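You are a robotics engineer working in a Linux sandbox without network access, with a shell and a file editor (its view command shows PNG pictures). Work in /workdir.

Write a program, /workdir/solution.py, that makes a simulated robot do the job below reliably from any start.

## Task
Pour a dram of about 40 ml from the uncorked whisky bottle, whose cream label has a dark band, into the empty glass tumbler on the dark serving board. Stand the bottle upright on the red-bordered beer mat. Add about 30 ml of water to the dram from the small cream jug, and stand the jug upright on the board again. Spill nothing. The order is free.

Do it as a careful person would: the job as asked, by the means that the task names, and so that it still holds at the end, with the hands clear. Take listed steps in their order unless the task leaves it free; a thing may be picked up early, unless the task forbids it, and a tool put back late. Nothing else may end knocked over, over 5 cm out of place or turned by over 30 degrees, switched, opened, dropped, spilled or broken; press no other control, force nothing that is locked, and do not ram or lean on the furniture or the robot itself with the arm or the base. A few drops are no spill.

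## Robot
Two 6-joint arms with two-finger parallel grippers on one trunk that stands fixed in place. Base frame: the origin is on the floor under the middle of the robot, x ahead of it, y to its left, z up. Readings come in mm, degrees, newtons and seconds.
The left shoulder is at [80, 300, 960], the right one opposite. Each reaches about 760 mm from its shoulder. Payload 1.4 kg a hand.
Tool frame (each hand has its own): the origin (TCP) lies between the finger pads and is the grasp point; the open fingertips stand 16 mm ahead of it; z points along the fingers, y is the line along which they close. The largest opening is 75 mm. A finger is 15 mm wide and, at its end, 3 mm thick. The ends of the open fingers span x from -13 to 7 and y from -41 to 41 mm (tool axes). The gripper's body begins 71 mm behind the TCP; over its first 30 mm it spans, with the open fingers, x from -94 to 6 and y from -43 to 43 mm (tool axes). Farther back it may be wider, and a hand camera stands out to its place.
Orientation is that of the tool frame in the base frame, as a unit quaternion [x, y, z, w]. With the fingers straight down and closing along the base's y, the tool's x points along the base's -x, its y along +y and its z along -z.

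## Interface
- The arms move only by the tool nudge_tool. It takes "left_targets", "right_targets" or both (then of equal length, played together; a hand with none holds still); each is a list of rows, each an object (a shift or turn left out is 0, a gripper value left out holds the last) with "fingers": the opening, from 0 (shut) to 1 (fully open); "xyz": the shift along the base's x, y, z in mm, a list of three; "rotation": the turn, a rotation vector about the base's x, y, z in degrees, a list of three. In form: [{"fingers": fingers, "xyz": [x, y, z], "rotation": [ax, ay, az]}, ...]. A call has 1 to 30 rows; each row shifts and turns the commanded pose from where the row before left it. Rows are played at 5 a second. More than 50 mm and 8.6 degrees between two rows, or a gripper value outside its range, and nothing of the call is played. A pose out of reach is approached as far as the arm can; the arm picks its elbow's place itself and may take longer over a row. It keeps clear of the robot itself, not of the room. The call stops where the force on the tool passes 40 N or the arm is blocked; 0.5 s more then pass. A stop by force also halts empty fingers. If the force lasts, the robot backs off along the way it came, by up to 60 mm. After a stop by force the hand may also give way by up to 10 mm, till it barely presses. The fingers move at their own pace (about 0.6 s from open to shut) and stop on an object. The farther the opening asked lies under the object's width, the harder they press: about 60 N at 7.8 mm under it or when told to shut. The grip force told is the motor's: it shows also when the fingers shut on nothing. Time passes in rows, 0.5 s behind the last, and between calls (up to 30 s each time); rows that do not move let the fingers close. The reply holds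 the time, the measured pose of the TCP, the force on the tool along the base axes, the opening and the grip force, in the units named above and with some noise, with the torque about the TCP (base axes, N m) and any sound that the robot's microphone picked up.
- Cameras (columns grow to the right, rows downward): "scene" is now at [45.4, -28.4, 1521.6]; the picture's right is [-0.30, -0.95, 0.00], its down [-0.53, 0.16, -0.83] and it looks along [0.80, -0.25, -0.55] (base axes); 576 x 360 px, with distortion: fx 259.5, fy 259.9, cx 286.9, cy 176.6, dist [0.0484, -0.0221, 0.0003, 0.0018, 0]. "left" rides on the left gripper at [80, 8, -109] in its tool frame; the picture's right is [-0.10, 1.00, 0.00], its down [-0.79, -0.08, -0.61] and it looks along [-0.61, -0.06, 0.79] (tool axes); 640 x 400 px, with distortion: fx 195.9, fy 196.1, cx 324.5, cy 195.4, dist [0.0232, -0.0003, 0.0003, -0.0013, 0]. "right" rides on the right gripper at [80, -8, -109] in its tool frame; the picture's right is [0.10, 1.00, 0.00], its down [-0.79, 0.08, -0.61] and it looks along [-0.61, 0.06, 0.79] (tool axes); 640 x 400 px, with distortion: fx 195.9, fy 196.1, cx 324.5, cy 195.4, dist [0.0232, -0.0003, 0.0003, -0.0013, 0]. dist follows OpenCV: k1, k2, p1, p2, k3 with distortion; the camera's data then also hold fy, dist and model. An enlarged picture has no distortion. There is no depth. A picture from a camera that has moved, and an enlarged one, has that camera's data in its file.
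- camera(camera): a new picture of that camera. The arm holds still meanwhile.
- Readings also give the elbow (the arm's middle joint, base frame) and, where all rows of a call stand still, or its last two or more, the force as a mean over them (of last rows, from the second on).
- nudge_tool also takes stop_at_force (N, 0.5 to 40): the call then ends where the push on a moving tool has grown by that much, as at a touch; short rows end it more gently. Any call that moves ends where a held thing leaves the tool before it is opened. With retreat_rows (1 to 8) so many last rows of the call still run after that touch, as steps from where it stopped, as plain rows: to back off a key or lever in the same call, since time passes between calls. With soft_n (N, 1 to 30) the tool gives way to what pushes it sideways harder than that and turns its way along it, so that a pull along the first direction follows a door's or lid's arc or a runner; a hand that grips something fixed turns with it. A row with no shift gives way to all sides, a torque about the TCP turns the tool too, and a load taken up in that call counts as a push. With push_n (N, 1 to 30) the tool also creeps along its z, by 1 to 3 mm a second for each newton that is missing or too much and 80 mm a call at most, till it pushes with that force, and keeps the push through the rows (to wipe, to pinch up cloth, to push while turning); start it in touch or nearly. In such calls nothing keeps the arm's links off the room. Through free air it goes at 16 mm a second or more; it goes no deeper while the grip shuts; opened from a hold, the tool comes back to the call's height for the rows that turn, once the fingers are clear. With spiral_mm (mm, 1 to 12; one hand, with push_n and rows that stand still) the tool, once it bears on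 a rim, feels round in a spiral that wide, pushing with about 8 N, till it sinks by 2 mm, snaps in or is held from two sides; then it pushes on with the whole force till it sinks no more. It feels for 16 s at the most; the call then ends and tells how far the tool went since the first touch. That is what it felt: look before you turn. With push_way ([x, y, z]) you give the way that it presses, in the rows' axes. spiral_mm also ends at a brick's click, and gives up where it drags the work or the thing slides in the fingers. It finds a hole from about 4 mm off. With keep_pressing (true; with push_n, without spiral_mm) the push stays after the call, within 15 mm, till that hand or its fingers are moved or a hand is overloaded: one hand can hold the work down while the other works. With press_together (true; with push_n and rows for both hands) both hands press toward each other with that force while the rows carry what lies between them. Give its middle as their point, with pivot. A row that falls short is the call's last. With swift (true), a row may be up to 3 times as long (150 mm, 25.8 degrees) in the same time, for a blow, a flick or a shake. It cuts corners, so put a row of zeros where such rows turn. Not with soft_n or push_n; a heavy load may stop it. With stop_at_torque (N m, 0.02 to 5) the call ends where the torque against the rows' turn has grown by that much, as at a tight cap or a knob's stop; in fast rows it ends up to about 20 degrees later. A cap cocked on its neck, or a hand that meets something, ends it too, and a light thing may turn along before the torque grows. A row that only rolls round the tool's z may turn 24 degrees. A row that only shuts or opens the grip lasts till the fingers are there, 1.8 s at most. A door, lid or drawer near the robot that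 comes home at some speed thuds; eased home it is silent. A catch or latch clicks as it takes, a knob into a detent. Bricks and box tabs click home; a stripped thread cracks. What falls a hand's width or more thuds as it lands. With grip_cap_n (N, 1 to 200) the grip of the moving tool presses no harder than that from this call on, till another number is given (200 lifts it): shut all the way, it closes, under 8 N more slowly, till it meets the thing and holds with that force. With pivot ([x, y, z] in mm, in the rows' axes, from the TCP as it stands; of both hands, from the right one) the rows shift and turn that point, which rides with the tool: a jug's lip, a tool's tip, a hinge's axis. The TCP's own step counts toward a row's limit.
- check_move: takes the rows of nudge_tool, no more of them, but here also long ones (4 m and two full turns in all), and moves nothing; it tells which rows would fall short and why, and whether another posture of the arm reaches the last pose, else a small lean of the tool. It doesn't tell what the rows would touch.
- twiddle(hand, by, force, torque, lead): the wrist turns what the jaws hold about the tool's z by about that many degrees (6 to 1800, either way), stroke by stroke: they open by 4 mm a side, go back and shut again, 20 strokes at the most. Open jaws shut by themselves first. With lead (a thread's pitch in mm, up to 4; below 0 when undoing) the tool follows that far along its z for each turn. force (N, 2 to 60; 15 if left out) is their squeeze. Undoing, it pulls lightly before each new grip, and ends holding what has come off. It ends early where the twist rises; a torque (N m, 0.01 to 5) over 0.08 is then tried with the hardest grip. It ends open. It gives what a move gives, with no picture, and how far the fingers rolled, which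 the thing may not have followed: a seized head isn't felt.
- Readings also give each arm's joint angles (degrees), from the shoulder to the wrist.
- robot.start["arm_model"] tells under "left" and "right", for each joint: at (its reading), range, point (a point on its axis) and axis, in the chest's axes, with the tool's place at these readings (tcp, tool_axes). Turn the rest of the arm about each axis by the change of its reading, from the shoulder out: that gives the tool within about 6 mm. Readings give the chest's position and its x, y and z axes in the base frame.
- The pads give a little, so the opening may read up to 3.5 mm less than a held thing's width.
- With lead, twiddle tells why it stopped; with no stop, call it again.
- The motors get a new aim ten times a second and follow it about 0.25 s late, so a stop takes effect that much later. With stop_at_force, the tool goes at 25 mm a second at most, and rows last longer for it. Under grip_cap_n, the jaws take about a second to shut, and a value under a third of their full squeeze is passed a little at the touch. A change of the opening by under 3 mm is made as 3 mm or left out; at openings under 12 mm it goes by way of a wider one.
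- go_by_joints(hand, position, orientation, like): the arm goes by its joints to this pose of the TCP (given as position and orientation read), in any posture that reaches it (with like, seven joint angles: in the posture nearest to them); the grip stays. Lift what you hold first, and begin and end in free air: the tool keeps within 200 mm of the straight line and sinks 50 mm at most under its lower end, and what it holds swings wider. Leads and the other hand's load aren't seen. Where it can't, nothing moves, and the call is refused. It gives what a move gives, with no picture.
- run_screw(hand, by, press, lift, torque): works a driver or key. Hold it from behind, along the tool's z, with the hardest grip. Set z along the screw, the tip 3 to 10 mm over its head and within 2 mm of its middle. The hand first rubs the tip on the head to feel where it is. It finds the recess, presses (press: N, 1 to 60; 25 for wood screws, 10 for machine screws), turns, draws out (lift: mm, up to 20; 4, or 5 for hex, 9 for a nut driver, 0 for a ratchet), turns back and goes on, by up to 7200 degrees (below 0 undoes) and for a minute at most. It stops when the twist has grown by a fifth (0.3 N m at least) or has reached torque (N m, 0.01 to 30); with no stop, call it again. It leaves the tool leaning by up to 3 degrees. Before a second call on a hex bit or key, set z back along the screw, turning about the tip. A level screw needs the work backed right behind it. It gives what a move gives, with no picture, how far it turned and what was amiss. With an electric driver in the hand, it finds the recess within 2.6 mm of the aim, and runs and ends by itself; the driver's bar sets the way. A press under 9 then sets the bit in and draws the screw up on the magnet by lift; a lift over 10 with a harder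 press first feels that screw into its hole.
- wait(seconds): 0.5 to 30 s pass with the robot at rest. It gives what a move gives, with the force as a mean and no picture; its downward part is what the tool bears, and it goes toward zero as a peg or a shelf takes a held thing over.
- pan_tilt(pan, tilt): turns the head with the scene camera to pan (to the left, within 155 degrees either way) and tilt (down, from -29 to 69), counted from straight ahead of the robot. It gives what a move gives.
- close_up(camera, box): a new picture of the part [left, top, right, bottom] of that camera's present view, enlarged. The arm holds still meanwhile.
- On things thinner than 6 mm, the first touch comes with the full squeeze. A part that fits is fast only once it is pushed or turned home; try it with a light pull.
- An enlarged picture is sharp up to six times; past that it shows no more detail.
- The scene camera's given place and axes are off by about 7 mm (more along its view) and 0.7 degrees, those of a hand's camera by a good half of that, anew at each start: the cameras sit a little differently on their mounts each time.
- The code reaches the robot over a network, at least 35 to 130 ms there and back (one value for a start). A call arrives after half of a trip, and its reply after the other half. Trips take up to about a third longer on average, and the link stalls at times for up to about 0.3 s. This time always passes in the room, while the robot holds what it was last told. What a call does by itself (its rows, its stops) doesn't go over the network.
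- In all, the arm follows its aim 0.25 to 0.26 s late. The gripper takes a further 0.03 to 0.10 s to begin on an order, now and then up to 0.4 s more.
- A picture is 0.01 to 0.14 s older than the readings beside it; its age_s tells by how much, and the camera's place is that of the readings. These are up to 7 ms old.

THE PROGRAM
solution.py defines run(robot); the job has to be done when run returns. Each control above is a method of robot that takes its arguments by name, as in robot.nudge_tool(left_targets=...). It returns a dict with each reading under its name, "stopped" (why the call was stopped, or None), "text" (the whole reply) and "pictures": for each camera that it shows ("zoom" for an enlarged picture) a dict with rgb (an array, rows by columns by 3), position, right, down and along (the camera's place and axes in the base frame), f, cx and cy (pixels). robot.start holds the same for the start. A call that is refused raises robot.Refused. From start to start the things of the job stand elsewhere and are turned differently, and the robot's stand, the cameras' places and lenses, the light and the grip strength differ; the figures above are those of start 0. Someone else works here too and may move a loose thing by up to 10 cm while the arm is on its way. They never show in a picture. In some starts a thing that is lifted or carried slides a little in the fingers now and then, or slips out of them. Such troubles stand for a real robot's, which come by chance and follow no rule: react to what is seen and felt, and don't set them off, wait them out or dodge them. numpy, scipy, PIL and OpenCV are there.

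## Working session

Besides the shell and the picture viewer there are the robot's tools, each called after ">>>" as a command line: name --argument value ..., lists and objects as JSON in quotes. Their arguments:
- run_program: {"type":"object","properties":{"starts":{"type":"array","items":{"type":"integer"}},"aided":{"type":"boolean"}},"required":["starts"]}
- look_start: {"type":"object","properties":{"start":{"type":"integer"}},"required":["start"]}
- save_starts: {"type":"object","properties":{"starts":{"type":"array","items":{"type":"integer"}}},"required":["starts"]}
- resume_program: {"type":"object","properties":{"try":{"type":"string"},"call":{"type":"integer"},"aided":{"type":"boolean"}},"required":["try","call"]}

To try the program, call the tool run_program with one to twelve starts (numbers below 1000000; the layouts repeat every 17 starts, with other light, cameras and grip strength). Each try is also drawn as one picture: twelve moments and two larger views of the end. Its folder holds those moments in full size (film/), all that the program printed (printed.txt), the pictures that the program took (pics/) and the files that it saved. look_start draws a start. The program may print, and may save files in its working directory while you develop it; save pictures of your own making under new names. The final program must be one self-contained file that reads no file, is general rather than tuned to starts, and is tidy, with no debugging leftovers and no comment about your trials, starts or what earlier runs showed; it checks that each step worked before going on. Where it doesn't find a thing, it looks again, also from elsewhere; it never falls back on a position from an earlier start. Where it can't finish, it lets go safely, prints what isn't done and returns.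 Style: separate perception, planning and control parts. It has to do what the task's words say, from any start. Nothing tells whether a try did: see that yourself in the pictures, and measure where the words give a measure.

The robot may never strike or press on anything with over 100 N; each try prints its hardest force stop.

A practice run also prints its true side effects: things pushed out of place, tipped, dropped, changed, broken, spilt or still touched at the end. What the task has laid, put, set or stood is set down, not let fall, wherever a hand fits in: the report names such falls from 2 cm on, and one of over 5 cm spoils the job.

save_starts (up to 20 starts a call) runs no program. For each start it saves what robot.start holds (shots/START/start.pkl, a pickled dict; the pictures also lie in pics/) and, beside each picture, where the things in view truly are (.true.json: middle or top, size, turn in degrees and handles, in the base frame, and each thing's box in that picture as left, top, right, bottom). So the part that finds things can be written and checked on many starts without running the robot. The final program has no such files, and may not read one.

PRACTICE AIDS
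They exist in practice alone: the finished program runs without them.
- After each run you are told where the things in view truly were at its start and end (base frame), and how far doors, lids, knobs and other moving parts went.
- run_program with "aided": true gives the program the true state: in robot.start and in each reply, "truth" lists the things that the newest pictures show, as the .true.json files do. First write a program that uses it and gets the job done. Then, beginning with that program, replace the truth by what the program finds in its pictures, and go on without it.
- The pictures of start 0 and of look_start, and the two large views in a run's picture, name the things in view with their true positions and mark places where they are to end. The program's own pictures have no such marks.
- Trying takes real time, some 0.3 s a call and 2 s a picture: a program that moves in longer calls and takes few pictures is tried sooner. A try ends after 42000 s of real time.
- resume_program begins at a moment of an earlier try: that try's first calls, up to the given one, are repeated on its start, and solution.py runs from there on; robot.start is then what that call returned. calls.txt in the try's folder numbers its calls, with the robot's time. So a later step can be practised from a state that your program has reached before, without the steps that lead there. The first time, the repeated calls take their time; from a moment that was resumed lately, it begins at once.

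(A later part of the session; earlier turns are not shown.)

```bash
cd /workdir && cat src/d_eyes.py src/f_control.py src/g_job.py dev/debug.py v.py
```

```text
# ======================================================================================
# Perception: looking
# ======================================================================================

def corners_of(name, at, margin=15.0):
    """Points round a thing, to frame it in a picture."""
    kind = KINDS[name]
    around = compass(np.arange(0, 360, 45.0)) * (kind.radius + margin)
    points = np.vstack([around - margin * UP, around + (kind.height + margin) * UP])
    if name == "jug":
        points = np.vstack([points, (-70 - margin, 0, 60)])
    return carry(at, points)


class Eyes:
    """Takes the pictures and keeps the world up to date with them."""

    def __init__(self, robot, world):
        self.robot, self.world = robot, world
        self.lenses = {name: View.of(p) for name, p in robot.start["pictures"].items()}
        self.scene_camera = None
        for side, hand in world.hands.items():
            hand.mount = self._find_mount(hand, self.lenses[side])

    @staticmethod
    def _find_mount(hand, lens):
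        """Where a hand's camera sits, from how it sees the open fingers."""
        mount = inverse(hand.pose) @ lens.camera
        view, fingers = View(lens.rgb, mount, lens.focal, lens.centre, lens.dist), finger_outline()

        def score(steps, width):
            fits = view.match(fingers, pose(steps), 2 * width).mean(1)
            return fits - 0.004 * ((steps / 3.5) ** 2).sum(1)

        return shifted(mount, -climb(score, (3.5, 3.5, 3.5)))

    def camera_pose(self, camera):
        hand = self.world.hands.get(camera)
        return hand.pose @ hand.mount if hand else self.scene_camera

    def pixels(self, camera, points):
        return self.lenses[camera].pixels(carry(inverse(self.camera_pose(camera)), points))

    def faces(self, camera, point):
        pixel = self.pixels(camera, point)
        return bool(np.all((pixel > 10) & (pixel < self.lenses[camera].size - 10)))

    def look(self, camera, points=None, box=None):
        """A new view: the camera's whole picture, or one enlarged to the points or the box."""
        if points is not None:
            size = self.lenses[camera].size
            pixels = np.clip(self.pixels(camera, points), 0, size)
            half = size / 2 * np.clip((np.ptp(pixels, axis=0) / size).max(), 1 / 6, 1)
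            middle = np.clip((pixels.min(0) + pixels.max(0)) / 2, half, size - half)
            box = np.r_[middle - half, middle + half] if half[0] < 0.4 * size[0] else None
        if box is None:
            picture = self.robot.camera(camera=camera)["pictures"][camera]
        else:
            picture = self.robot.close_up(camera=camera, box=box.tolist())["pictures"]["zoom"]
        view = View.of(picture)
        view.camera = self.camera_pose(camera)
        view.screens = partial(self.world.obstacles, "furniture", camera)
        hand = self.world.hands.get(camera)
        for block in gripper_blocks(hand.opening) if hand else ():
            hull = cv2.convexHull(view.project(carry(hand.pose, block)).astype(np.int32))
            cv2.fillConvexPoly(view.free, hull, 0)
        return view

    def aim_head(self, pan, tilt):
        """Turn the head, and level its camera by the room's straight edges."""
        self.robot.pan_tilt(pan=pan, tilt=tilt)
        view = View.of(self.robot.camera(camera="scene")["pictures"]["scene"])
        spin = turn(square_up(view, 0.0, (1.25, 1.25, 15))[0])
        self.world.room_yaw = -yaw_of(spin)
        axes = turn(self.world.room_yaw * UP) @ spin @ axes_of(view.camera)
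        self.scene_camera = pose(view.eye, axes)

    def _panorama(self):
        """The counter within reach, from four enlarged pictures."""
        size = self.lenses["scene"].size
        area = [(x, y, COUNTER_Z) for x in (420, 850) for y in (-500, 420)]
        area += [(x, 330, COUNTER_Z + 290) for x in (450, 800)]
        pixels = np.clip(self.pixels("scene", area), 0, size)
        low, high = pixels.min(0), pixels.max(0)
        tile = size * 0.53 * ((high - low) / size).max()
        starts = [low + (high - tile - low) * (i, j) for i in (0, 1) for j in (0, 1)]
        tiles = [self.look("scene", box=np.r_[start, start + tile]) for start in starts]
        view = stitch(tiles)
        view.screens = tiles[0].screens
        return view

    def survey(self):
        """Find anew everything that is not in a hand; the hands must be out of the view."""
        view, things = self._panorama(), self.world.things
        things.clear()
        self._seek(view, "board", grid_on(pose(), (500, 780), (-400, 100), COUNTER_Z))
        board = fit([view], "board", self.world.pose_of("board"), (9, 5, 9, 0, 0, 0.7), 0).pose
        raised = (COUNTER_Z - place_of(board)[2]) * UP
        view.camera = self.scene_camera = shifted(self.scene_camera, raised)
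        board = things["board"] = shifted(board, raised)

        x, y = BOARD_SIZE[0] / 2, BOARD_SIZE[1] / 2
        on_board = grid_on(board, (10 - x, x - 9), (10 - y, y - 9), BOARD_Z)
        on_counter = grid_on(board, (-x - 45, x + 40), (y + 25, y + 450), COUNTER_Z)
        held = [hand.held for hand in self.world.hands.values()]
        for name, areas in (("jug", (on_board, on_counter)), ("bottle", (on_counter, on_board)),
                            ("jar", (on_board,)), ("tumbler", (on_board, on_counter)),
                            ("dasher", (on_board,)), ("mat", (on_counter,))):
            for places in areas:
                if name not in things and name not in held:
                    self._seek(view, name, places)

    def _seek(self, view, name, places):
        kind = KINDS[name]
        if name not in ("board", "mat"):
            others = Obstacles(posts=self.world.obstacles().posts)
            places = places[others.distance(places) > kind.radius - 6]
        if name == "jug":
            body = np.vstack([ring(22, z, step=18)[:, :3] for z in (20, 45, 70)])
            light = sample(view.rgb.mean(2), view.project(places[:, None] + body))
            light = np.percentile(light, 20, axis=1)
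            places = places[light > 0.6 * light.max()]
        found = search(view, name, places, np.add(kind.yaws, self.world.room_yaw))
        if found.score > kind.least_score and found.share > 0.25:
            self.world.things[name] = found.pose

    def locate(self, side):
        """Find where a hand truly is: its turn by the room's edges, its place by the things."""
        hand, view = self.world.hands[side], self.look(side)
        hand.doubt(0.5)
        span = 1.25 * np.ceil(2.5 * hand.camera_spread()[3:].max())
        spin, information = square_up(view, self.world.room_yaw, (span,) * 3)
        information = information @ inverse(np.eye(3) + 0.15 ** 2 * information)
        hand.correct(np.r_[0, 0, 0, spin], np.kron(np.diag([0, 1]), information))

        view.camera = self.camera_pose(side)
        spread = 1.3 * hand.camera_spread()
        marks = []
        for name, at in self.world.things.items():
            outline = shown_outline(view, name, at)[0][::2]
            marks.append(np.hstack([carry(at, outline[:, :3]), outline[:, 3:] @ axes_of(at).T]))
        marks, found = np.vstack(marks), np.zeros(6)
        if len(marks) < 60:
            return
        for part in (1.0, 0.25):
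            def score(steps, width):
                poses = nudged(pose(), found + steps, view.eye)
                fits = view.match(marks, poses, 0.5 * width * part * spread[:3].max()).mean(1)
                return fits - 0.001 * (((found + steps) / spread) ** 2).sum(1)

            found = found + climb(score, spread * part, rounds=10)
        if score(np.zeros((1, 6)), 0.0)[0] > 0.15:
            hand.correct(-found, np.diag([1.0, 1.0, 1.0, 10.0, 10.0, 10.0]))

    def _views_of(self, name, cameras):
        at = self.world.pose_of(name)
        middle = carry(at, KINDS[name].height / 2 * UP)
        return [self.look(c, corners_of(name, at)) for c in cameras if self.faces(c, middle)]

    def confirm(self, name, *cameras):
        """See that a standing thing is still in its place, and refine that place."""
        kind = KINDS[name]
        spread = (4, 4, 0, 0, 0, 4 if len(kind.yaws) > 1 else 0)
        found = fit(self._views_of(name, cameras), name, self.world.pose_of(name), spread)
        if found.score < kind.least_score:
            raise Trouble(f"the {name} is not seen where it stood")
        self.world.things[name] = found.pose

    def track(self, side):
        """See how the thing in a hand lies in it."""
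        hand = self.world.hands[side]
        self.locate(side)
        views = self._views_of(hand.held, ("scene", "left", "right"))
        found = fit(views, hand.held, hand.pose @ hand.grip, (4, 4, 4, 2, 2, 2))
        if found.score < KINDS[hand.held].least_score:
            raise Trouble(f"the {hand.held} is not seen in the hand")
        hand.grip = inverse(hand.pose) @ found.pose


# ======================================================================================
# Control
# ======================================================================================

class Arm:
    """Moves one hand to true poses, making up for the soft joints' sag and friction."""

    def __init__(self, robot, world, side):
        self.robot, self.world, self.side = robot, world, side
        self.hand = world.hands[side]
        self.command = self.hand.chain.hand(self.hand.joints)
        self.bias = np.zeros(6)         # what the joints were last seen to miss their aim by
        self.empty_bias = self.bias
        self.moving = np.zeros(6)       # the way each joint last went

    def _play(self, rows):
        for first in range(0, len(rows), 30):
            reply = self.robot.nudge_tool(**{self.side + "_targets": rows[first:first + 30]})
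            for hand in self.world.hands.values():
                hand.read(reply)
            if reply["stopped"]:
                self.command = self.hand.chain.hand(self.hand.joints)
                raise Trouble(f"the {self.side} hand was {reply['stopped']}")

    def follow(self, poses, weight=None, rest=2, touching=False):
        """Go through the poses, one a row, while the load that is borne changes to weight."""
        hand = self.hand
        joints, reached = hand.joints_for(poses), hand.joints
        weight = hand.weight if weight is None else weight
        weights = np.linspace(hand.weight, weight, len(poses) + 1)[1:]
        sags = weights[:, None] * hand.sag(joints)
        rows = []
        for aim, load, sag in zip(joints - hand.flex * sags, weights, sags):
            moves = np.abs(aim - reached) > 0.07
            self.moving = np.where(moves, np.sign(aim - reached), self.moving)
            reached = np.where(moves, aim, reached)
            lead = FRICTION * (1 + 0.07 * load * np.array([0, 1, 1, 1, 0, 0])) * self.moving
            for step in line(self.command, hand.chain.hand(aim + lead - sag - self.bias), 45, 8):
                change = gap(self.command, step).tolist()
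                rows.append({"xyz": change[:3], "rotation": change[3:]})
                self.command = step
        hand.weight = weight
        self._play(rows + [{}] * rest)
        if rest and not touching:
            self.bias = self.bias + np.clip(0.8 * (hand.joints - reached), -3, 3)

    def go(self, *corners, pace=1.0, **how):
        pace *= 0.7 if self.hand.held else 1.0
        route = [self.hand.pose, *corners]
        self.follow(np.vstack([line(a, b, 35 * pace, 7 * pace, eased=True)
                               for a, b in zip(route, route[1:])]), **how)

    def settle(self, goal, within=1.5):
        for _ in range(5):
            miss = gap(self.hand.pose, goal)
            if length(miss[:3]) < within and length(miss[3:]) < 0.4 * within:
                return
            self.go(goal, pace=0.4)
        if length(gap(self.hand.pose, goal)[:3]) > within + 5:
            raise Trouble(f"the {self.side} hand does not get to its aim")

    def travel(self, goal, within=4.0):
        if length(gap(self.hand.pose, goal)) > within:
            self.go(*plan_route(self.world, self.side, goal))
            self.settle(goal, within)

    def rise_from_start(self):
        """Come up from in front of the counter's edge."""
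        park = park_pose(self.hand)
        self.go(hand_pose((285, place_of(park)[1], 960), 0, 90), park)

    def grip(self, vessel, grip):
        """Shut the fingers on a vessel that stands between them, and lift it."""
        hand = self.hand
        self._play([{"fingers": 0.8}, {"fingers": 0.0}, {}])
        if not vessel.width[0] <= hand.opening <= vessel.width[1]:
            raise Trouble(f"the fingers did not shut on the {vessel.name}'s body")
        del self.world.things[vessel.name]
        hand.held, hand.grip, self.empty_bias = vessel.name, grip, self.bias
        start = hand.pose
        self.follow(line(start, shifted(start, 5 * UP), 1, 1), weight=vessel.weight, rest=0)
        self.go(shifted(start, LIFT * UP), pace=0.4)
        sag = hand.sag(hand.joints)
        more = sag @ (self.bias - self.empty_bias) / (sag @ sag)
        hand.weight, self.bias = hand.weight + more / 0.8, self.bias - more * sag
        self.settle(shifted(start, LIFT * UP), 4)

    def set_down(self, stand):
        """Lower the load till the surface has taken its weight over."""
        hand = self.hand
        goal = stand @ inverse(hand.grip)
        near = shifted(goal, 8 * UP)
        self.go(near, pace=0.3)
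        self.settle(near)
        self.follow(line(near, goal, 1.5, 1), rest=0)
        self.bias = (self.bias + self.empty_bias) / 2
        self.follow(line(goal, shifted(goal, -1.5 * UP), 0.2, 1), weight=0.0, touching=True)
        rest = hand.pose @ hand.grip
        if abs(gap(rest, stand)[2]) > 12 or lean_of(rest) > 6:
            raise Trouble(f"the {hand.held} does not come to stand")

    def release(self):
        """Open the fingers and draw them back."""
        hand = self.hand
        hand.held, hand.weight = None, 0.0
        self.moving, self.bias = np.zeros(6), self.empty_bias
        self.follow(hand.pose[None], rest=0)
        self._play([{"fingers": 1.0}, {}])
        self.go(backed_off(hand.pose, STAND_OFF), pace=0.35)


# ======================================================================================
# The job
# ======================================================================================

class Job:
    def __init__(self, robot):
        self.robot, self.world = robot, World(robot.start)
        self.eyes = Eyes(robot, self.world)
        self.arms = {side: Arm(robot, self.world, side) for side in self.world.hands}

    def begin(self):
        for arm in self.arms.values():
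            arm.rise_from_start()
        self.eyes.aim_head(0, 42)

    def look_round(self, first):
        for side in sorted(self.arms, key=lambda s: s != first):
            self.arms[side].travel(park_pose(self.world.hands[side]), within=25)
        self.eyes.survey()
        for side in self.arms:
            self.eyes.locate(side)

    def pick_up(self, vessel, take):
        arm, world = self.arms[take.side], self.world
        world.things[vessel.name] = take.at
        arm.travel(backed_off(take.at @ inverse(take.grip), STAND_OFF))
        for distance in (45, 0):
            self.eyes.locate(take.side)
            self.eyes.confirm(vessel.name, take.side)
            goal = backed_off(world.things[vessel.name] @ inverse(take.grip), distance)
            arm.go(goal, pace=0.3)
            arm.settle(goal)
        self.eyes.look(take.side)
        arm.grip(vessel, inverse(arm.hand.pose) @ world.things[vessel.name])
        self.eyes.track(take.side)
        return arm

    def pour(self, vessel, arm):
        world, hand = self.world, arm.hand
        watcher = self.arms["left" if arm.side == "right" else "right"]
        pour = plan_pour(world, hand, vessel)
        watcher.travel(plan_watch(world, watcher.hand, hand, pour))
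        self.eyes.locate(watcher.side)

        def hold(tilt):
            return pour.pose(world.things["tumbler"], tilt) @ inverse(hand.grip)

        arm.travel(shifted(hold(vessel.first_tilt), 10 * UP))
        self.eyes.confirm("tumbler", watcher.side, "scene")
        frame = corners_of("tumbler", world.things["tumbler"], 25)
        ref = None
        tilt, k, after = vessel.first_tilt, 0, 0
        while tilt < vessel.last_tilt:
            if k % 14 == 0 and not after:
                self.eyes.track(arm.side)
                arm.settle(hold(tilt), 3)
            tilt += vessel.tilt_step * (0.6 if after else 1)
            k += 1
            arm.follow(hold(tilt)[None])
            view = self.eyes.look(watcher.side, frame)
            pts = carry(world.things["tumbler"], np.vstack([ring(r, 11, step=1)[:, :3] for r in range(2, 28)]))
            now = np.log(sample(cv2.GaussianBlur(view.rgb.astype(np.float32), (0, 0), 1), view.project(pts)[None])[0] + 14)
            ch = 0 if ref is None else (np.abs(now - ref).max(1) > 0.25).mean()
            if not after: ref = now
            if after or (ch > 0.04 and k % 14 != 1):
                after += 1
                self.eyes.look(watcher.side, frame)
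                if after == 1: print("onset", tilt)
                if after == 7: self.eyes.look("scene", corners_of("tumbler", world.things["tumbler"], 70))
                if after > (8 if vessel is WHISKY else 14): break
        arm.follow(hold(np.linspace(tilt, tilt - 10, 4)[1:]))
        self.eyes.look(watcher.side, frame)
        self.robot.wait(seconds=1)
        self.eyes.look(watcher.side, frame)
        arm.follow(hold(np.linspace(tilt - 10, vessel.first_tilt, 12)))
        arm.go(shifted(hand.pose, 10 * UP))

    def stand(self, arm, stands):
        world, hand = self.world, arm.hand
        stand = plan_stand(world, hand, stands)
        arm.travel(shifted(stand, LIFT * UP) @ inverse(hand.grip))
        self.eyes.track(arm.side)
        arm.set_down(stand)
        world.things[hand.held] = stand
        arm.release()


def run(robot):
    job = Job(robot)
    job.begin()
    job.look_round("left")
    arm = job.pick_up(WHISKY, plan_take(job.world, WHISKY, True))
    job.pour(WHISKY, arm)
    job.stand(arm, stands_at(carry(job.world.things["mat"], 2 * UP), -100))
    job.look_round("left")
    for _ in range(4):
        take = plan_take(job.world, WATER, True)
        arm = job.pick_up(WATER, take)
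        if take.move_to is None:
            job.pour(WATER, arm)
        job.stand(arm, np.vstack([(take.at if take.move_to is None else take.move_to)[None], board_stands(job.world)]))
        job.look_round(arm.side)
        if take.move_to is None:
            break


# ---- development wrapper ----
import pickle as _pk, time as _tm, traceback as _tb
np.set_printoptions(precision=1,suppress=True,linewidth=200)
_LOG=[]; _TXT=[]; _ST={'n':0,'pic':0,'t':0,'stack':[],'truth':{}}
def say(*a,loud=False):
    s=f"{_ST['n']:3d} {_ST['t']:6.1f} "+' '.join(f'{x:.2f}' if isinstance(x,(float,np.floating)) else str(x) for x in a); _TXT.append(s)
    if loud: print(s)
class _Proxy:
    def __init__(s,r): s._r=r; s.start=r.start; s.Refused=r.Refused
    def __getattr__(s,name):
        f=getattr(s._r,name)
        def g(**k):
            r=f(**k); _ST['n']+=1; _ST['t']=r.get('time_s',_ST['t']); _ST['pic']+=len(r.get('pictures') or {})
            for t in r.get('truth') or []:
                if 'centre' in t and (t['name']!='whisky bottle' or t['size'][2]==274): _ST['truth'][t['name']]=t
            if r.get('stopped'): say('STOPPED',r['stopped'],loud=True)
            snd=[l for l in r.get('text','').split('\n') if 'sound' in l.lower() or 'heard' in l.lower()]
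            if snd: say('SOUND',snd,loud=True)
            return r
        return g
def _wrap(owner,name,after=None,before=None):
    f=owner[name] if isinstance(owner,dict) else getattr(owner,name)
    def g(*a,**k):
        _ST['stack'].append(name); t=_tm.process_time(); b=before(*a,**k) if before else None
        try: r=f(*a,**k)
        except Trouble as e:
            if not hasattr(e,'said'): e.said=1; say('TROUBLE','/'.join(_ST['stack']),e,loud=True)
            raise
        finally: _ST['stack'].pop()
        _ST['dt']=_tm.process_time()-t
        if after: after(r,b,*a,**k)
        return r
    if isinstance(owner,dict): owner[name]=g
    else: setattr(owner,name,g)
def _p(P): return f"{place_of(P)} y{yaw_of(P):.0f} l{lean_of(P):.1f}"
def _h(P): return f"{place_of(P)} h{bearing(P[:3,2]):.0f} p{-np.degrees(np.arcsin(P[2,2])):.0f}"
def _things(w): return dict(w.things,**{h.held:h.pose@h.grip for h in w.hands.values() if h.held})
def _a(r,b,s,camera,*a,**k):
    r._log=dict(n=_ST['n'],pic=_ST['pic'],t=_ST['t'],tag='/'.join(_ST['stack']),cam=camera,camera=r.camera,focal=r.focal,centre=r.centre,dist=r.dist,things=_things(s.world),truth=dict(_ST['truth']),world=_pk.dumps({'yaw':s.world.room_yaw,'things':s.world.things,'hands':{k:{a:b for a,b in vars(h).items() if a!='chain'} for k,h in s.world.hands.items()}}))
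    _LOG.append(r._log)
_wrap(Eyes,'look',_a)
def _a(r,b,s,side):
    h=s.world.hands[side]; _LOG[-1]['camera']=s.camera_pose(side); say('locate',side,gap(b,h.pose),'err',h.error,'w/',h.held,'dt',_ST['dt'])
_wrap(Eyes,'locate',_a,lambda s,side:s.world.hands[side].pose)
def _a(r,b,views,name,guess,*a,**k):
    if 'survey' in _ST['stack']: return
    for v in views:
        if hasattr(v,'_log'): v._log['things'][name]=r.pose
    per=[(v._log['cam'][0],round(float(v.match(o,r.pose).mean()),2) if len(o) else 0,round(float(sh),2)) for v in views for o,sh in [shown_outline(v,name,r.pose)]]
    say('fit',name,gap(guess,r.pose),'score',r.score,per,'dt',_ST['dt'])
_wrap(globals(),'fit',_a)
_wrap(globals(),'search',lambda r,b,v,name,*a,**k:say('search',name,_p(r.pose),r.score,r.share,'dt',_ST['dt']))
def _a(r,b,s,*a,**k):
    for l in _LOG[b:]: l['things']=_things(s.world); l['camera']=s.scene_camera if l['cam']=='scene' else l['camera']
_wrap(Eyes,'survey',_a,lambda *a,**k:len(_LOG))
_wrap(globals(),'plan_take',lambda r,b,*a:say('take',r.side,_h(r.at@inverse(r.grip)),'d %.0f'%-bearing(inverse(r.grip)[:3,2]),'' if r.move_to is None else 'MOVE '+_p(r.move_to),'dt',_ST['dt']))
_wrap(globals(),'plan_pour',lambda r,b,*a:say('pour',r.heading,r.skew,r.raised+r.heights[::4],'dt',_ST['dt']))
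_wrap(globals(),'plan_watch',lambda r,b,*a:say('watch',_h(r),'dt',_ST['dt']))
_wrap(globals(),'plan_stand',lambda r,b,*a:say('stand',_p(r),'dt',_ST['dt']))
_wrap(globals(),'plan_route',lambda r,b,w,side,g:say('route',side,*[place_of(p).round() for p in r],'dt',_ST['dt']))
_wrap(Arm,'follow',lambda r,b,s,poses,**k:say('  follow',s.side,len(poses),place_of(poses[-1]),'miss',gap(poses[-1],s.hand.pose),'bias',s.bias,'w',s.hand.weight,'o',s.hand.opening))
for _c,_ns in((Eyes,'confirm track'),(Arm,'grip set_down release settle travel'),(Job,' '.join(n for n in vars(Job) if callable(vars(Job)[n]) and not n.startswith('__')))):
    for _n in _ns.split(): _wrap(_c,_n,None,(lambda n:lambda *a,**k:say('>',n))(_n) if _c is Job or _n in('grip','set_down','release') else None)
_run=run
def run(robot):
    try: _run(_Proxy(robot))
    except Trouble: pass
    except Exception: print(_tb.format_exc()[-500:])
    finally:
        _pk.dump(_LOG,open('log2.pkl','wb')); open('trace.txt','w').write('\n'.join(_TXT)+'\n')cat: v.py: No such file or directory
```

```bash
cd /workdir && cat src/e_plan.py
```

```text
# ======================================================================================
# Planning
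# ======================================================================================

OPEN = 75.0
STAND_OFF = 85.0        # from where a hand goes in to grip
LIFT = 60.0
LIP_SHORT = 9.0         # how far before the tumbler's middle the lip is held
RIM_GAP = 13.0          # between the tumbler and what is poured from
REGRIP_COST = 0.8


def grips_of(swings, holds, depth):
    """Poses of a vessel in the hand: its lip's bearing from the hand's, and (pitch, height)."""
    return np.array([inverse(hand_pose(height * UP, -swing, pitch) @ pose(depth * UP))
                     for swing in swings for pitch, height in holds])


@dataclass(frozen=True, eq=False)
class Vessel:
    name: str
    sides: tuple        # the hands that may take it
    grips: np.ndarray
    width: tuple        # the openings that a good grip can have
    weight: float       # a first guess, in newtons
    lip: tuple
    first_tilt: float   # at which nothing runs out yet
    last_tilt: float
    tilt_step: float
    skews: tuple = (0,)  # how far beside its lip's own way it may be tilted


WHISKY = Vessel("bottle", ("left",), grips_of([-90], [(10, 120)], 4), width=(58, 68), weight=5.5,
                lip=(11, 0, 274), first_tilt=68, last_tilt=108, tilt_step=0.7)
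WATER = Vessel("jug", ("right", "left"),
               grips_of([*range(-42, 43, 14), *range(120, 145, 6), 155, 168, 180, 192, 205,
                         *range(216, 241, 6)],
                        [(20, 64), (30, 65), (40, 67), (50, 69)], 1),
               width=(56, 70), weight=2.5,
               lip=(38, 0, 86), first_tilt=30, last_tilt=76, tilt_step=1.0, skews=(0, -16, 16))


def shortfall(value, least, ample):
    """A cost that is 0 from ample on, rises steeply towards least and is endless below that."""
    spare = np.clip((value - least) / (ample - least), 0, 1)
    return np.where(value < least, np.inf, 0.5 * (1 - spare) ** 2 / (spare + 0.15))


def posture_cost(hand, poses):
    joints = hand.joints_for(poses)
    return shortfall(joint_room(joints), 1, 20) + (joints[..., 4] / 150) ** 2


def backed_off(at, distance):
    return at @ pose(np.multiply.outer(distance, -UP))


def cheapest(options, what):
    """Of (cost, option) pairs, the option that costs least."""
    cost, option = min(options, key=lambda pair: pair[0], default=(np.inf, None))
    if not np.isfinite(cost):
        raise Trouble(f"there is no free way to {what}")
    return option


class Pour:
    """A way of tilting a vessel with its lip over the tumbler, as low as it may be."""

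    def __init__(self, vessel, grip, skew, heading, raised):
        self.vessel, self.skew, self.heading, self.raised = vessel, skew, heading, raised
        self.tilts = np.linspace(vessel.first_tilt, vessel.last_tilt, 25)
        balls = np.vstack([vessel_balls(vessel.name),
                           moved_balls(inverse(grip), gripper_balls(np.mean(vessel.width)))])
        balls = moved_balls(self._tilted(self.tilts), balls)
        outside = np.maximum(length(balls[..., :2]) - KINDS["tumbler"].radius, 0)
        room = (balls[..., 3] + RIM_GAP) ** 2 - outside ** 2
        over_board = balls[..., 3] + RIM_GAP - KINDS["tumbler"].height
        lowest = np.where(room > 0, np.sqrt(np.abs(room)), over_board)
        self.heights = (lowest - balls[..., 2]).max(1)

    def _tilted(self, tilt):
        axes = turn(np.multiply.outer(tilt, (0, 1, 0))) @ turn(self.skew * UP)
        return pose((-LIP_SHORT, 0, 0), axes) @ pose(np.negative(self.vessel.lip))

    def pose(self, tumbler, tilt):
        """The vessel's pose at this tilt."""
        height = KINDS["tumbler"].height + self.raised + np.interp(tilt, self.tilts, self.heights)
        return (standing(place_of(tumbler), self.heading)
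                @ shifted(self._tilted(tilt), np.multiply.outer(height, UP)))


def best_pour(world, hand, vessel, grip):
    """The cost of the best pour with this grip, and that pour."""
    obstacles = world.obstacles("left", "right", "tumbler", vessel.name)
    headings, options = np.arange(0, 360, 6.0), [(np.inf, None)]
    for skew in vessel.skews:
        pours = Pour(vessel, grip, skew, headings[:, None], 0.0)
        poses = pours.pose(world.pose_of("tumbler"), pours.tilts[::8]) @ inverse(grip)
        postures = posture_cost(hand, poses).max(1) + (skew / 40) ** 2
        able = postures < min(cost for cost, _ in options)
        if not able.any():
            continue
        balls = hand.balls(poses[able], np.mean(vessel.width), vessel.name, grip)
        for raised in (0, 10, 20):
            room = obstacles.clearance(balls + (0, 0, raised, 0)).min(1)
            costs = (postures[able] + shortfall(room, 2, 30)
                     + ((pours.heights[8:].mean() + raised) / 80) ** 2)
            options.append((costs.min(), (skew, headings[able][costs.argmin()], raised)))
    cost, way = min(options, key=lambda pair: pair[0])
    return cost, way and Pour(vessel, grip, *way)


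def plan_pour(world, hand, vessel):
    return cheapest([best_pour(world, hand, vessel, hand.grip)], f"pour from the {vessel.name}")


def hold_costs(world, hand, name, stands, grips):
    """For each pose of a standing vessel and each grip, the cost of going in or out."""
    ways = backed_off(inverse(grips)[:, None], np.linspace(0, STAND_OFF, 4))
    poses = stands[:, None, None] @ ways
    costs = posture_cost(hand, poses).max(-1)
    able = np.isfinite(costs)
    room = world.obstacles("left", "right", name).clearance(hand.balls(poses[able], OPEN))
    costs[able] += shortfall(room.min(-1), 1, 20)
    return costs


def grip_costs(vessel):
    """How near the fingers come to a handle or a spout in each grip."""
    ears = Obstacles(balls=[handle_and_spout()] if vessel is WATER else [])
    ways = backed_off(inverse(vessel.grips)[:, None], np.linspace(0, STAND_OFF, 18))
    return shortfall(ears.clearance(moved_balls(ways, gripper_balls(OPEN))).min(1), 1, 10)


def stand_costs(world, name, stands):
    neighbours = world.obstacles("left", "right", "furniture", name)
    return shortfall(neighbours.clearance(moved_balls(stands, vessel_balls(name))), 1, 30)


def stands_at(places, yaw=0.0, step=10.0):
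    return standing(np.reshape(places, (-1, 1, 3)), yaw + np.arange(0, 360, step)).reshape(-1, 4, 4)


def board_stands(world):
    places = grid_on(world.pose_of("board"), (-58, 40), (-128, 129), BOARD_Z, 32)
    return stands_at(places, step=12.0)


@dataclass
class Take:
    side: str
    at: np.ndarray              # the vessel's pose; a round one is counted as turned to suit
    grip: np.ndarray
    move_to: np.ndarray = None  # where to stand it first, if no grip here serves for pouring


def plan_take(world, vessel, to_pour):
    """With which hand and grip to take a vessel."""
    at, grips, own = world.pose_of(vessel.name), vessel.grips, grip_costs(vessel)
    stands = at[None] if vessel is WATER else stands_at(place_of(at), step=4.0)
    hands = [world.hands[side] for side in vessel.sides]
    taking = np.array([hold_costs(world, h, vessel.name, stands, grips) + own for h in hands])
    pouring = np.array([[best_pour(world, h, vessel, grip)[0] if to_pour else 0 for grip in grips]
                        for h in hands])[:, None]
    costs = taking + pouring
    h, s, g = np.unravel_index(costs.argmin(), costs.shape)
    options = [(costs.min(), Take(vessel.sides[h], stands[s], grips[g]))]
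    if vessel is WATER and to_pour and costs.min() > pouring.min() + REGRIP_COST:
        stands = board_stands(world)
        crowding = stand_costs(world, vessel.name, stands)
        stands, crowding = stands[crowding < 0.5], crowding[crowding < 0.5]
        there = np.array([hold_costs(world, h, vessel.name, stands, grips) + own for h in hands])
        onward = (there + pouring).min((0, 2))
        for _ in range(3):
            standing_it = there + (crowding + onward + REGRIP_COST)[:, None]
            onward = np.minimum(onward, (there + standing_it.min(1, keepdims=True)).min((0, 2)))
        costs = taking + standing_it + length(gap(at, stands))[:, None] / 2000
        h, s, g = np.unravel_index(costs.argmin(), costs.shape)
        options.append((costs.min(), Take(vessel.sides[h], at, grips[g], stands[s])))
    return cheapest(options, f"take the {vessel.name}")


def plan_stand(world, hand, stands):
    """In which of these poses to stand what a hand holds; the first is the likeliest."""
    costs = (hold_costs(world, hand, hand.held, stands, hand.grip[None])[:, 0]
             + stand_costs(world, hand.held, stands) + length(gap(stands[0], stands)) / 500)
    return cheapest(zip(costs, stands), f"stand the {hand.held}")


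def plan_watch(world, hand, worker, pour):
    """A pose from which the free hand sees the level and is out of the other's way."""
    tumbler = world.pose_of("tumbler")
    level = carry(tumbler, 25 * UP)
    poses, costs = [], []
    for around, distance, rise, swerve in product(range(90, 271, 8), (260, 320, 380), (14, 20),
                                                  (-20, 0, 20)):
        eye = level + distance * (compass(around) + np.tan(np.radians(rise)) * UP)
        poses.append(hand_pose(eye, around + 180 + swerve, 8 + rise) @ pose(-place_of(hand.mount)))
        costs.append((distance / 900) ** 2 + (swerve / 100) ** 2 + (rise / 50) ** 2)
    poses = np.array(poses)
    costs = costs + posture_cost(hand, poses) + shortfall(place_of(poses)[:, 0], 280, 360)
    pouring = worker.balls(pour.pose(tumbler, pour.tilts[::6]) @ inverse(worker.grip))
    obstacles = world.obstacles(hand.side)
    screens = world.obstacles("left", "right", "tumbler", worker.held, "furniture")
    for found in (obstacles, screens):
        found.balls.append(pouring.reshape(-1, 4))
    able = np.isfinite(costs)
    costs[able] += shortfall(obstacles.clearance(hand.balls(poses[able])), 12, 60)
    wall = np.vstack([ring(26, z, step=20)[:, :3] for z in (10, 42)]) + place_of(tumbler)
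    for k in np.flatnonzero(np.isfinite(costs)):
        eye = place_of(poses[k] @ hand.mount)
        costs[k] += shortfall(screens.sight_gap(eye, wall).min(), -5, 25)
    return cheapest(zip(costs, poses), "watch the tumbler")


def plan_route(world, side, goal):
    """Corner poses of a free way to the goal: straight, or raised and drawn back as needed."""
    hand = world.hands[side]
    start, obstacles = hand.pose, world.obstacles(side, hand.held)
    ends = np.array([start, goal])
    room_at_ends = obstacles.clearance(hand.balls(ends))
    least_joint_room = min(3, joint_room(hand.joints_for(ends)).min() - 1)
    options = []
    for rise, front in product((None, 0, 40, 80, 130), (2000, 500, 420, 350)):
        corners = ends.copy()
        corners[:, 0, 3] = np.minimum(corners[:, 0, 3], front)
        if rise is not None:
            corners[:, 2, 3] = corners[:, 2, 3].max() + rise
        for route in ([start, *corners, goal], [start, corners[1], goal],
                      [start, corners[0], goal]):
            poses = np.vstack([line(a, b, 20, 8) for a, b in zip(route, route[1:])])
            if joint_room(hand.joints_for(poses)).min() < least_joint_room:
                continue
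            from_ends = length(place_of(poses)[:, None] - place_of(ends))
            wanted = np.minimum((room_at_ends + 0.3 * from_ends).min(1), 35)
            spare = (obstacles.clearance(hand.balls(poses)) - wanted) / np.maximum(wanted, 10)
            options.append((shortfall(spare.min(), -0.5, 0) + len(poses) / 100, route[1:]))
    return cheapest(options, f"move the {side} hand")


def park_pose(hand):
    """A pose out of the head camera's view, with any load upright."""
    side = np.sign(hand.chain.root[1])
    if not hand.held:
        return hand_pose((300, 360 * side, 1080), -20 * side, 55)
    heading = bearing(inverse(hand.grip)[:3, 2])
    return standing((410, 400 * side, 1010), 10 * side - heading) @ inverse(hand.grip)
```

```bash
cd /workdir && ls . dev runs && cat mk.sh && cat src/a0_head.py src/a1_arm.py src/b_shapes.py; cat dev/v.py dev/lay.py
```

```text
.:
dev
mk.sh
pics
runs
shots
solution.py
src
start0

dev:
D.pkl
H.pkl
base0.py
core.py
debug.py
e1.py
e2.py
e3.py
e4.py
e5.py
kin.py
lay.py
m1.png
m2.png
mont.py
plot.py
rect.py
show.py
sol.py
t1.py
t10.py
t11.py
t12.py
t13.py
t14.py
t2.py
t3.py
t4.py
t5.py
t6.py
t7.py
t8.py
t9.py
tools.py
v.py

runs:
002_start0
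003_start2
004_start0
004_start1
004_start2
005_start10
005_start11
005_start12
005_start13
005_start14
005_start3
005_start4
005_start5
005_start6
005_start7
005_start8
005_start9
006_start15
006_start16
006_start17
006_start34
007_start5
008_start5
009_start5
010_start22
010_start5
011_start5
012_start2
013_start5
014_start2
014_start4
014_start5
#!/bin/bash
cd /workdir; cat src/*.py > solution.py; [ "$1" = final ] || cat dev/debug.py >> solution.py; python3 -c "import solution"
"""Pour a dram of whisky, stand the bottle on the beer mat and add water from the jug.

Lengths are in mm, angles in degrees, volumes in ml. A pose is a 4 x 4 matrix.
The parts, in order: geometry, perception, planning, control and the job itself.
"""
from dataclasses import dataclass, field
from functools import partial
from itertools import product

import cv2
import numpy as np
from scipy.spatial.distance import cdist
from scipy.spatial.transform import Rotation

DRAM_ML = 40.0
WATER_ML = 30.0

COUNTER_Z = 903.0
BOARD_SIZE = (220.0, 365.0, 28.0)
BOARD_Z = COUNTER_Z + BOARD_SIZE[2]
MAT_SIZE = (94.0, 94.0, 2.0)


class Trouble(Exception):
    """A step cannot be done or did not work."""


# ======================================================================================
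# Geometry
# ======================================================================================

UP = np.array([0.0, 0.0, 1.0])


def length(v):
    return np.linalg.norm(v, axis=-1)


def unit(v):
    v = np.asarray(v, float)
    return v / np.maximum(length(v), 1e-9)[..., None]


def wrap(angle):
    return (angle + 180.0) % 360.0 - 180.0


def bearing(v):
    return np.degrees(np.arctan2(v[..., 1], v[..., 0]))


def compass(angle):
    """The level unit vector with this bearing."""
    a = np.radians(angle)
    return np.stack([np.cos(a), np.sin(a), np.zeros_like(a)], -1)


def turn(vector):
    """Rotation matrices of rotation vectors."""
    angle = np.radians(length(vector))[..., None, None]
    cross = np.cross(np.eye(3), unit(vector)[..., None, :])
    return np.eye(3) + np.sin(angle) * cross + (1 - np.cos(angle)) * (cross @ cross)


def turn_of(matrix):
    """Rotation vectors of rotation matrices or poses."""
    m = np.asarray(matrix)[..., :3, :3]
    return Rotation.from_matrix(m.reshape(-1, 3, 3)).as_rotvec(degrees=True).reshape(m.shape[:-1])


def pose(place=(0, 0, 0), axes=np.eye(3)):
    place, axes = np.asarray(place, float), np.asarray(axes, float)
    out = np.zeros(np.broadcast_shapes(place.shape[:-1], axes.shape[:-2]) + (4, 4))
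    out[..., :3, :3], out[..., :3, 3], out[..., 3, 3] = axes, place, 1.0
    return out


def place_of(p):
    return p[..., :3, 3]


def axes_of(p):
    return p[..., :3, :3]


def standing(place, yaw=0.0):
    return pose(place, turn(np.multiply.outer(yaw, UP)))


def yaw_of(p):
    return bearing(p[..., :3, 0])


def lean_of(p):
    return np.degrees(np.arccos(np.clip(p[..., 2, 2], -1, 1)))


def shifted(p, by):
    return pose(by) @ p


def inverse(p):
    return np.linalg.inv(p)


def carry(p, points):
    """Points (n x 3, or one) given in the frame of p, in the frame that p is given in."""
    points = np.asarray(points, float)
    if points.ndim == 1:
        return axes_of(p) @ points + place_of(p)
    return points @ np.swapaxes(axes_of(p), -1, -2) + place_of(p)[..., None, :]


def nudged(p, step, about):
    """p shifted by step[:3] and turned by step[3:] about a point."""
    spin = turn(step[..., 3:])
    return pose(about - spin @ about + step[..., :3], spin) @ p


def gap(a, b):
    """The shift and the turn that lead from pose a to pose b, as six numbers."""
    spin = axes_of(b) @ np.swapaxes(axes_of(a), -1, -2)
    return np.concatenate([place_of(b) - place_of(a), turn_of(spin)], -1)


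def line(a, b, mm, degrees, eased=False):
    """Poses on the straight way from a (left out) to b, no farther apart than given."""
    d = gap(a, b)
    steps = max(length(d[:3]) / mm, length(d[3:]) / degrees)
    count = int(1.5 * steps + 1.8 if eased else steps + 1)
    t = np.arange(1, count + 1)[:, None] / count
    return nudged(a, (3 * t ** 2 - 2 * t ** 3 if eased else t) * d, place_of(a))


# ======================================================================================
# Geometry: the arms
# ======================================================================================
# Joints are counted alike for both arms: swing, shoulder, elbow, wrist pitch, yaw and roll.

LINKS = np.array([(0, 0, 0), (20, 0, 0), (0, 0, 264), (245, 0, 60), (74, 0, 0), (0, 0, 0)], float)
JOINT_AXES = np.eye(3)[[2, 1, 1, 1, 2, 0]]
JOINT_RANGE = np.array([(-100, -88, -64, -88, -88, -118), (100, 118, 85, 88, 88, 118)], float)
STIFFNESS = np.array([80, 80, 80, 10, 10, 10.0])                # N m per radian
FRICTION = np.array([0.19, 0.42, 0.38, 0.44, 0.23, 0.26])       # degrees that a joint trails
FLANGE = pose((166.5, 0, -44), [[0, 0, 1], [0, 1, 0], [-1, 0, 0]])


def hand_pose(place, heading, pitch):
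    """A hand that points along heading and pitch degrees down, with its camera underneath."""
    return pose(place, turn(heading * UP) @ turn((0, pitch, 0)) @ axes_of(FLANGE))


class Chain:
    """The kinematics of one arm. All methods take stacks of poses or joint angles as well."""

    def __init__(self, root):
        self.root = np.asarray(root, float)

    def frames(self, joints):
        frame, frames = pose(self.root), []
        for k in range(6):
            frame = frame @ pose(LINKS[k], turn(joints[..., k, None] * JOINT_AXES[k]))
            frames.append(frame)
        return np.stack(frames, -3)

    def hand(self, joints):
        return self.frames(joints)[..., 5, :, :] @ FLANGE

    def joints(self, hand):
        flange = hand @ inverse(FLANGE)
        wrist = place_of(flange) - self.root
        swing = bearing(wrist)
        axes = turn(np.multiply.outer(-swing, UP)) @ axes_of(flange)
        dip = np.arctan2(-axes[..., 2, 0], axes[..., 0, 0])
        out = length(wrist[..., :2]) - LINKS[1, 0] - LINKS[4, 0] * np.cos(dip)
        high = wrist[..., 2] + LINKS[4, 0] * np.sin(dip)
        upper, fore = length(LINKS[2]), length(LINKS[3])
        bend = np.arccos(np.clip((out ** 2 + high ** 2 - upper ** 2 - fore ** 2)
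                                 / (2 * upper * fore), -1, 1))
        shoulder = np.arctan2(out, high) - np.arctan2(fore * np.sin(bend),
                                                      upper + fore * np.cos(bend))
        elbow = bend - np.arctan2(LINKS[3, 0], LINKS[3, 2])
        return np.degrees(np.stack([
            np.radians(swing), shoulder, elbow, dip - shoulder - elbow,
            np.arcsin(np.clip(axes[..., 1, 0], -1, 1)),
            np.arctan2(-axes[..., 1, 2], axes[..., 1, 1])], -1))

    def jacobian(self, joints, point=(0, 0, 0)):
        """The shift and turn of a point of the tool frame for one degree of each joint."""
        frames = self.frames(joints)
        at = carry(frames[..., 5, :, :] @ FLANGE, point)
        axes = (axes_of(frames) @ JOINT_AXES[..., None])[..., 0]
        shifts = np.radians(np.cross(axes, at[..., None, :] - place_of(frames)))
        return np.swapaxes(np.concatenate([shifts, axes], -1), -1, -2)


def joint_room(joints):
    """The degrees that are left to the nearest end of a joint's range."""
    return np.minimum(joints - JOINT_RANGE[0], JOINT_RANGE[1] - joints).min(-1)


# ======================================================================================
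# Perception: what things look like
# ======================================================================================
# An outline is an n x 6 array: points on a thing's visible edges, and the edges' directions.

def stroke(corners, step=3.0):
    """Outline along a polyline."""
    corners = np.asarray(corners, float)
    run = np.r_[0, np.cumsum(length(np.diff(corners, axis=0)))]
    at = np.arange(step / 2, run[-1], step)
    leg = np.searchsorted(run, at) - 1
    way = unit(corners[leg + 1] - corners[leg])
    return np.hstack([corners[leg] + way * (at - run[leg])[:, None], way])


def ring(radius, z, middle=0.0, half=180.0, step=3.0):
    return stroke(compass(np.linspace(middle - half, middle + half, 90)) * radius + z * UP, step)


def rectangle(half_x, half_y, z, step):
    signs = ((1, 1), (-1, 1), (-1, -1), (1, -1), (1, 1))
    return stroke([(a * half_x, b * half_y, z) for a, b in signs], step)


def flanks(profile, eye, step=3.0):
    """The two sides of a turned body with this (radius, height) profile, as seen from eye."""
    r, _, z, dr, _, dz = stroke([(r, 0, z) for r, z in profile], step).T
    cosine = (r + dr / np.maximum(dz, 1e-3) * (eye[2] - z)) / length(eye[:2])
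    seen = np.abs(cosine) < 0.95
    r, z, dr, dz = (v[seen, None] for v in (r, z, dr, dz))
    sides = []
    for sign in (1, -1):
        out = compass(bearing(eye) + sign * np.degrees(np.arccos(cosine[seen])))
        sides.append(np.hstack([out * r + z * UP, out * dr + dz * UP]))
    return np.vstack(sides)


BOTTLE = ((32.5, 3), (32.5, 163), (29, 175), (16.5, 207), (14.8, 217), (15, 224), (14.3, 274))
BOTTLE_BORE = 10.0
TUMBLER = ((32.1, 0), (34, 88))
TUMBLER_INSIDE = ((29.7, 11), (31.6, 88))
JUG = ((34, 0.5), (36, 3), (36.5, 8), (36.5, 16), (35.6, 27), (34, 42), (32, 58), (30.7, 68),
       (31.2, 76), (32.2, 86))
JUG_HANDLE = ((34, 67), (40, 76.5), (48, 80), (57, 77), (63.5, 68), (65.5, 58), (62.5, 44),
              (55, 30), (46, 20), (38, 14))
JUG_HANDLE_RADIUS = 3.7
JUG_SPOUT = 6.1
JAR = ((38.5, 0), (39, 150))
DASHER = ((21, 1), (21, 58), (11, 76), (10.5, 84))


def bottle_outline(eye):
    near = bearing(eye)
    mouth = 180 if eye[2] > 274 else 80
    return np.vstack([flanks(BOTTLE[:6], eye, 4), flanks(BOTTLE[5:], eye, 1.5),
                      ring(14.2, 274, near, mouth, 1.5), ring(15, 224, near, 80, 1.5),
                      ring(31.5, 1, near, 80), ring(32.5, 41, step=9), ring(32.5, 146, step=9)])


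def tumbler_outline(eye):
    return np.vstack([flanks(TUMBLER, eye), ring(32.6, 87, step=2),
                      ring(32, 0.5, bearing(eye), 80)])


def jug_outline(eye):
    around = np.linspace(-180, 180, 121)
    spout = JUG_SPOUT * np.exp(-(around / 20.0) ** 2)[:, None]
    parts = [flanks(JUG, eye), ring(35, 0.3, bearing(eye), 60)]
    for radius in (32.2, 28.8):
        parts.append(stroke(compass(around) * (radius + spout) + 86 * UP))
    core = stroke([(-r, 0, z) for r, z in JUG_HANDLE], 2)
    sight = unit(core[:, :3] - eye)
    back = np.linspace(5, 90, 12)[:, None, None]
    before = core[:, :3] - back * sight
    seen = ~((length(before[..., :2]) < 33) & (before[..., 2] < 86)).any(0)
    across = unit(np.cross(sight, core[:, 3:])) * JUG_HANDLE_RADIUS
    parts += [np.hstack([core[:, :3] + s * across, core[:, 3:]])[seen] for s in (1, -1)]
    return np.vstack(parts)


def jar_outline(eye):
    return np.vstack([flanks(JAR, eye, 4), ring(38, 149.5), ring(38, 0.5, bearing(eye), 80)])


def dasher_outline(eye):
    return np.vstack([flanks(DASHER, eye, 2), flanks(((3, 102), (2.3, 124)), eye, 2),
                      ring(20.5, 0.5, bearing(eye), 80, 2)])


def board_outline(eye):
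    x, y, z = BOARD_SIZE[0] / 2, BOARD_SIZE[1] / 2, BOARD_SIZE[2]
    foot = rectangle(x - 0.5, y - 0.5, 0.3, 5)
    facing = np.cross(eye - foot[:, :3], foot[:, 3:])[:, 2] > 0
    return np.vstack([rectangle(x, y, z, 5), rectangle(x - 5.5, y - 6.3, z, 5), foot[facing]])


def mat_outline(eye):
    return np.vstack([rectangle(half, half, MAT_SIZE[2], 4) for half in (47.2, 41.5, 36.8)])


@dataclass(frozen=True)
class Kind:
    outline: object
    radius: float
    height: float
    least_score: float      # of a fit that counts as found
    yaws: tuple = (0.0,)    # the turns in which it is looked for


KINDS = {
    "board": Kind(board_outline, 213, BOARD_SIZE[2], 0.3, (-3.0, 0.0, 3.0)),
    "mat": Kind(mat_outline, 66, MAT_SIZE[2], 0.3, tuple(np.arange(-45, 45, 7.5))),
    "bottle": Kind(bottle_outline, 32.5, 274, 0.25),
    "tumbler": Kind(tumbler_outline, 34, 88, 0.25),
    "jug": Kind(jug_outline, 36.5, 86, 0.25, tuple(np.arange(0, 360, 10.0))),
    "jar": Kind(jar_outline, 39, 150, 0.25),
    "dasher": Kind(dasher_outline, 21, 124, 0.25),
}


def finger_outline():
    """The open fingers as the hand's own camera sees them, in the tool frame."""
    edges = (((6.5, 39.4, 9), (6.5, 46.5, -20), (6.5, 61.7, -55)),
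             ((-7.7, 37.5, 7), (-21.3, 37.5, -6), (-30.4, 37.5, -22), (-37.7, 37.5, -36)),
             ((6.5, 38.7, 5), (6.5, 39.2, -60)), ((6.5, 40, -63.5), (6.5, 58, -63.5)))
    return np.vstack([stroke(np.multiply(e, (1, s, 1)), 1.5) for e in edges for s in (1, -1)])


def gripper_blocks(opening):
    """Corner points of convex pieces that cover the gripper in its own camera's view."""
    y = opening / 2
    finger = np.array([(7, y, 11), (7, y + 3, 11), (-22, y - 1, -4), (-60, y - 1, -50),
                       (7, y + 27, -56), (7, y + 27, -70), (7, y - 1, -70), (-60, y + 27, -70)])
    rail = [(x, s * 50, z) for x in (-2, -60) for s in (1, -1) for z in (-52, -88)]
    body = [(x, s * 32, z) for x in (-14, -60) for s in (1, -1) for z in (-70, -150)]
    return [finger, finger * (1, -1, 1), np.array(rail), np.array(body)]


from tools import *
def load2(run):
    run=sorted(glob.glob('/workdir/runs/'+run))[-1]
    L=pickle.load(open(run+'/log2.pkl','rb'))
    files=sorted((f for f in glob.glob(run+'/pics/*.png') if '/000_' not in f),key=lambda f:int(os.path.basename(f).split('_')[0]))
    for l in L: l['file']=files[l['pic']-1] if l['pic']<=len(files) else None
    return L
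def view(l): return View(cv2.imread(l['file'])[...,::-1].copy(),l['camera'],l['focal'],l['centre'],l['dist'])
def getworld(l):
    d=pickle.loads(l['world']); w=World.__new__(World); w.room_yaw=d['yaw']; w.things=d['things']; w.hands={}
    for k,h in d['hands'].items():
        H=Hand.__new__(Hand); vars(H).update(h); H.chain=Chain((60,300 if k=='left' else -300,960)); w.hands[k]=H
    return w
if __name__=='__main__':
    L=load2(sys.argv[1]); pats=sys.argv[4:]; raw='raw' in pats
    def ok(l,p):
        if '-' in p: a,b=p.split('-'); return int(a)<=l['n']<=int(b)
        return p==str(l['n']) if p.isdigit() else l['tag'].endswith(p)
    sel=[l for l in L if any(ok(l,p) for p in pats)]
    mont([draw(view(l),{} if raw else l['things'],gamma=.75) for l in sel],'m1.png',int(sys.argv[2]),float(sys.argv[3]),[f"{l['n']} {l['cam']} {l['tag'][-30:]}" for l in sel])
from tools import *
T="""675,17/563,-149/685,162/562,-262,68/596,-264,-95
584,121/596,-145/709,111/553,-254,-97/615,-278,-97
628,171/543,-18/505,265/567,-167,-97/616,-151,-84
652,-26/646,-162/703,138/532,-298,-136/588,-301,-97
569,83/555,-79/539,203/543,-207,-129/592,-200,-89
702,117/614,-23/563,214/594,-151,-90/659,-167,-90
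528,196/692,26/707,222/587,-137,44/643,-122,-86
505,135/572,8/645,279/538,-122,-86/604,-134,-86
578,39/615,-113/761,103/573,-269,-140/627,-266,-96
690,216/595,20/554,282/607,-116,-83/673,-125,-83
532,109/679,-30/641,142/563,-63,-72/610,-177,-86
526,186/573,15/640,211/550,-95,-85/616,-106,-85
648,144/694,-18/715,293/621,-174,-88/686,-161,-85
616,15/556,-112/631,142/544,-253,-98/601,-264,-94
608,134/570,-17/604,261/653,-189,5/629,-154,-87
600,0/585,-150/640,120/540,-278,85/600,-285,-93
620,130/620,-20/600,250/590,-170,70/630,-140,-86"""
IDS=[0,1,2,3,4,5,6,9,10,11,12,13,14,15,16,7,8]
def world(i):
    b,t,m,j,B=[[float(x) for x in p.split(',')] for p in T.split('\n')[IDS.index(i)].split('/')]
    r={'chest position':[0,0,960]}
    for s,g in(('left',1),('right',-1)):
        P=hand_pose((300,360*g,1080),-20*g,55); r[s+'_position']=place_of(P); r[s+'_orientation']=Rotation.from_matrix(axes_of(P)).as_quat(); r[s+'_opening']=75
    w=World(r); Bd=standing((*B[:2],903),B[2]+90); w.room_yaw=B[2]+90
    for s,g in(('left',1),('right',-1)): w.hands[s].mount=pose((80,8*g,-109),turn(turn_of(np.array([[-.1*g,1,0],[-.79,-.08*g,-.61],[-.61,-.06*g,.79]]).T)))
    w.things=dict(board=Bd,bottle=standing((*b,903)),tumbler=standing((*t,931)),mat=standing((*m,903)),jug=standing(np.r_[j[:2],931]+16*compass(j[2]+180),j[2]+180),jar=standing(carry(Bd,(-50,-127,28))),dasher=standing(carry(Bd,(50,63,28))))
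    return w
def put(h,P): h.joints=h.joints_for(P)
out=[]
def sim(w,verb=True):
    out.clear()
    for v in(WHISKY,WATER):
      for k in range(5):
        t0=time.time(); t=plan_take(w,v,True); G=t.grip; g=t.at@inverse(G)
        h=w.hands[t.side]; o=w.hands['left' if t.side=='right' else 'right']; home=w.things[v.name]; n=[]
        def tr(h,P):
            r=plan_route(w,h.side,P); n.append(int(sum(length(place_of(b)-place_of(a)) for a,b in zip([h.pose]+r,r)))); put(h,P)
        tr(h,backed_off(g,85)); put(h,shifted(g,35*UP)); del w.things[v.name]; h.held=v.name; h.grip=G; h.opening=65
        txt=f"{t.side[0]} h{bearing(g[:3,2]):.0f} p{-np.degrees(np.arcsin(g[2,2])):.0f} d{wrap(yaw_of(g@G)-bearing(g[:3,2])):.0f}"
        if t.move_to is None:
            c,p=best_pour(w,h,v,G); W=plan_watch(w,o,h,p); tr(o,W)
            tr(h,shifted(p.pose(w.things['tumbler'],v.first_tilt),10*UP)@inverse(G))
            s=plan_stand(w,h,stands_at(carry(w.things['mat'],2*UP),-100) if v is WHISKY else np.vstack([home[None],board_stands(w)]))
            e=place_of(W@o.mount)-place_of(w.things['tumbler']); txt+=f" pour{p.heading:.0f}/{p.skew} c{c:.2f} H{(p.heights[::8]+p.raised).round().astype(int)} w{bearing(e):.0f},{length(e):.0f}"
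        else: s=t.move_to; txt+=f" MOVE {gap(home,s)[[0,1,5]].round()}"
        tr(h,shifted(s,35*UP)@inverse(G)); h.held=None; h.opening=75; w.things[v.name]=s; put(h,backed_off(s@inverse(G),85)); tr(h,park_pose(h)); tr(o,park_pose(o))
        if v is WATER: out.append(txt+f" {time.time()-t0:.1f}s")
        if t.move_to is None: break
    return out
if __name__=='__main__':
    import traceback
    for i in IDS:
        try: print(i,*sim(world(i)),sep=' | ')
        except Trouble as e: print(i,*out,e,[f.lineno for f in traceback.extract_tb(e.__traceback__)])
```

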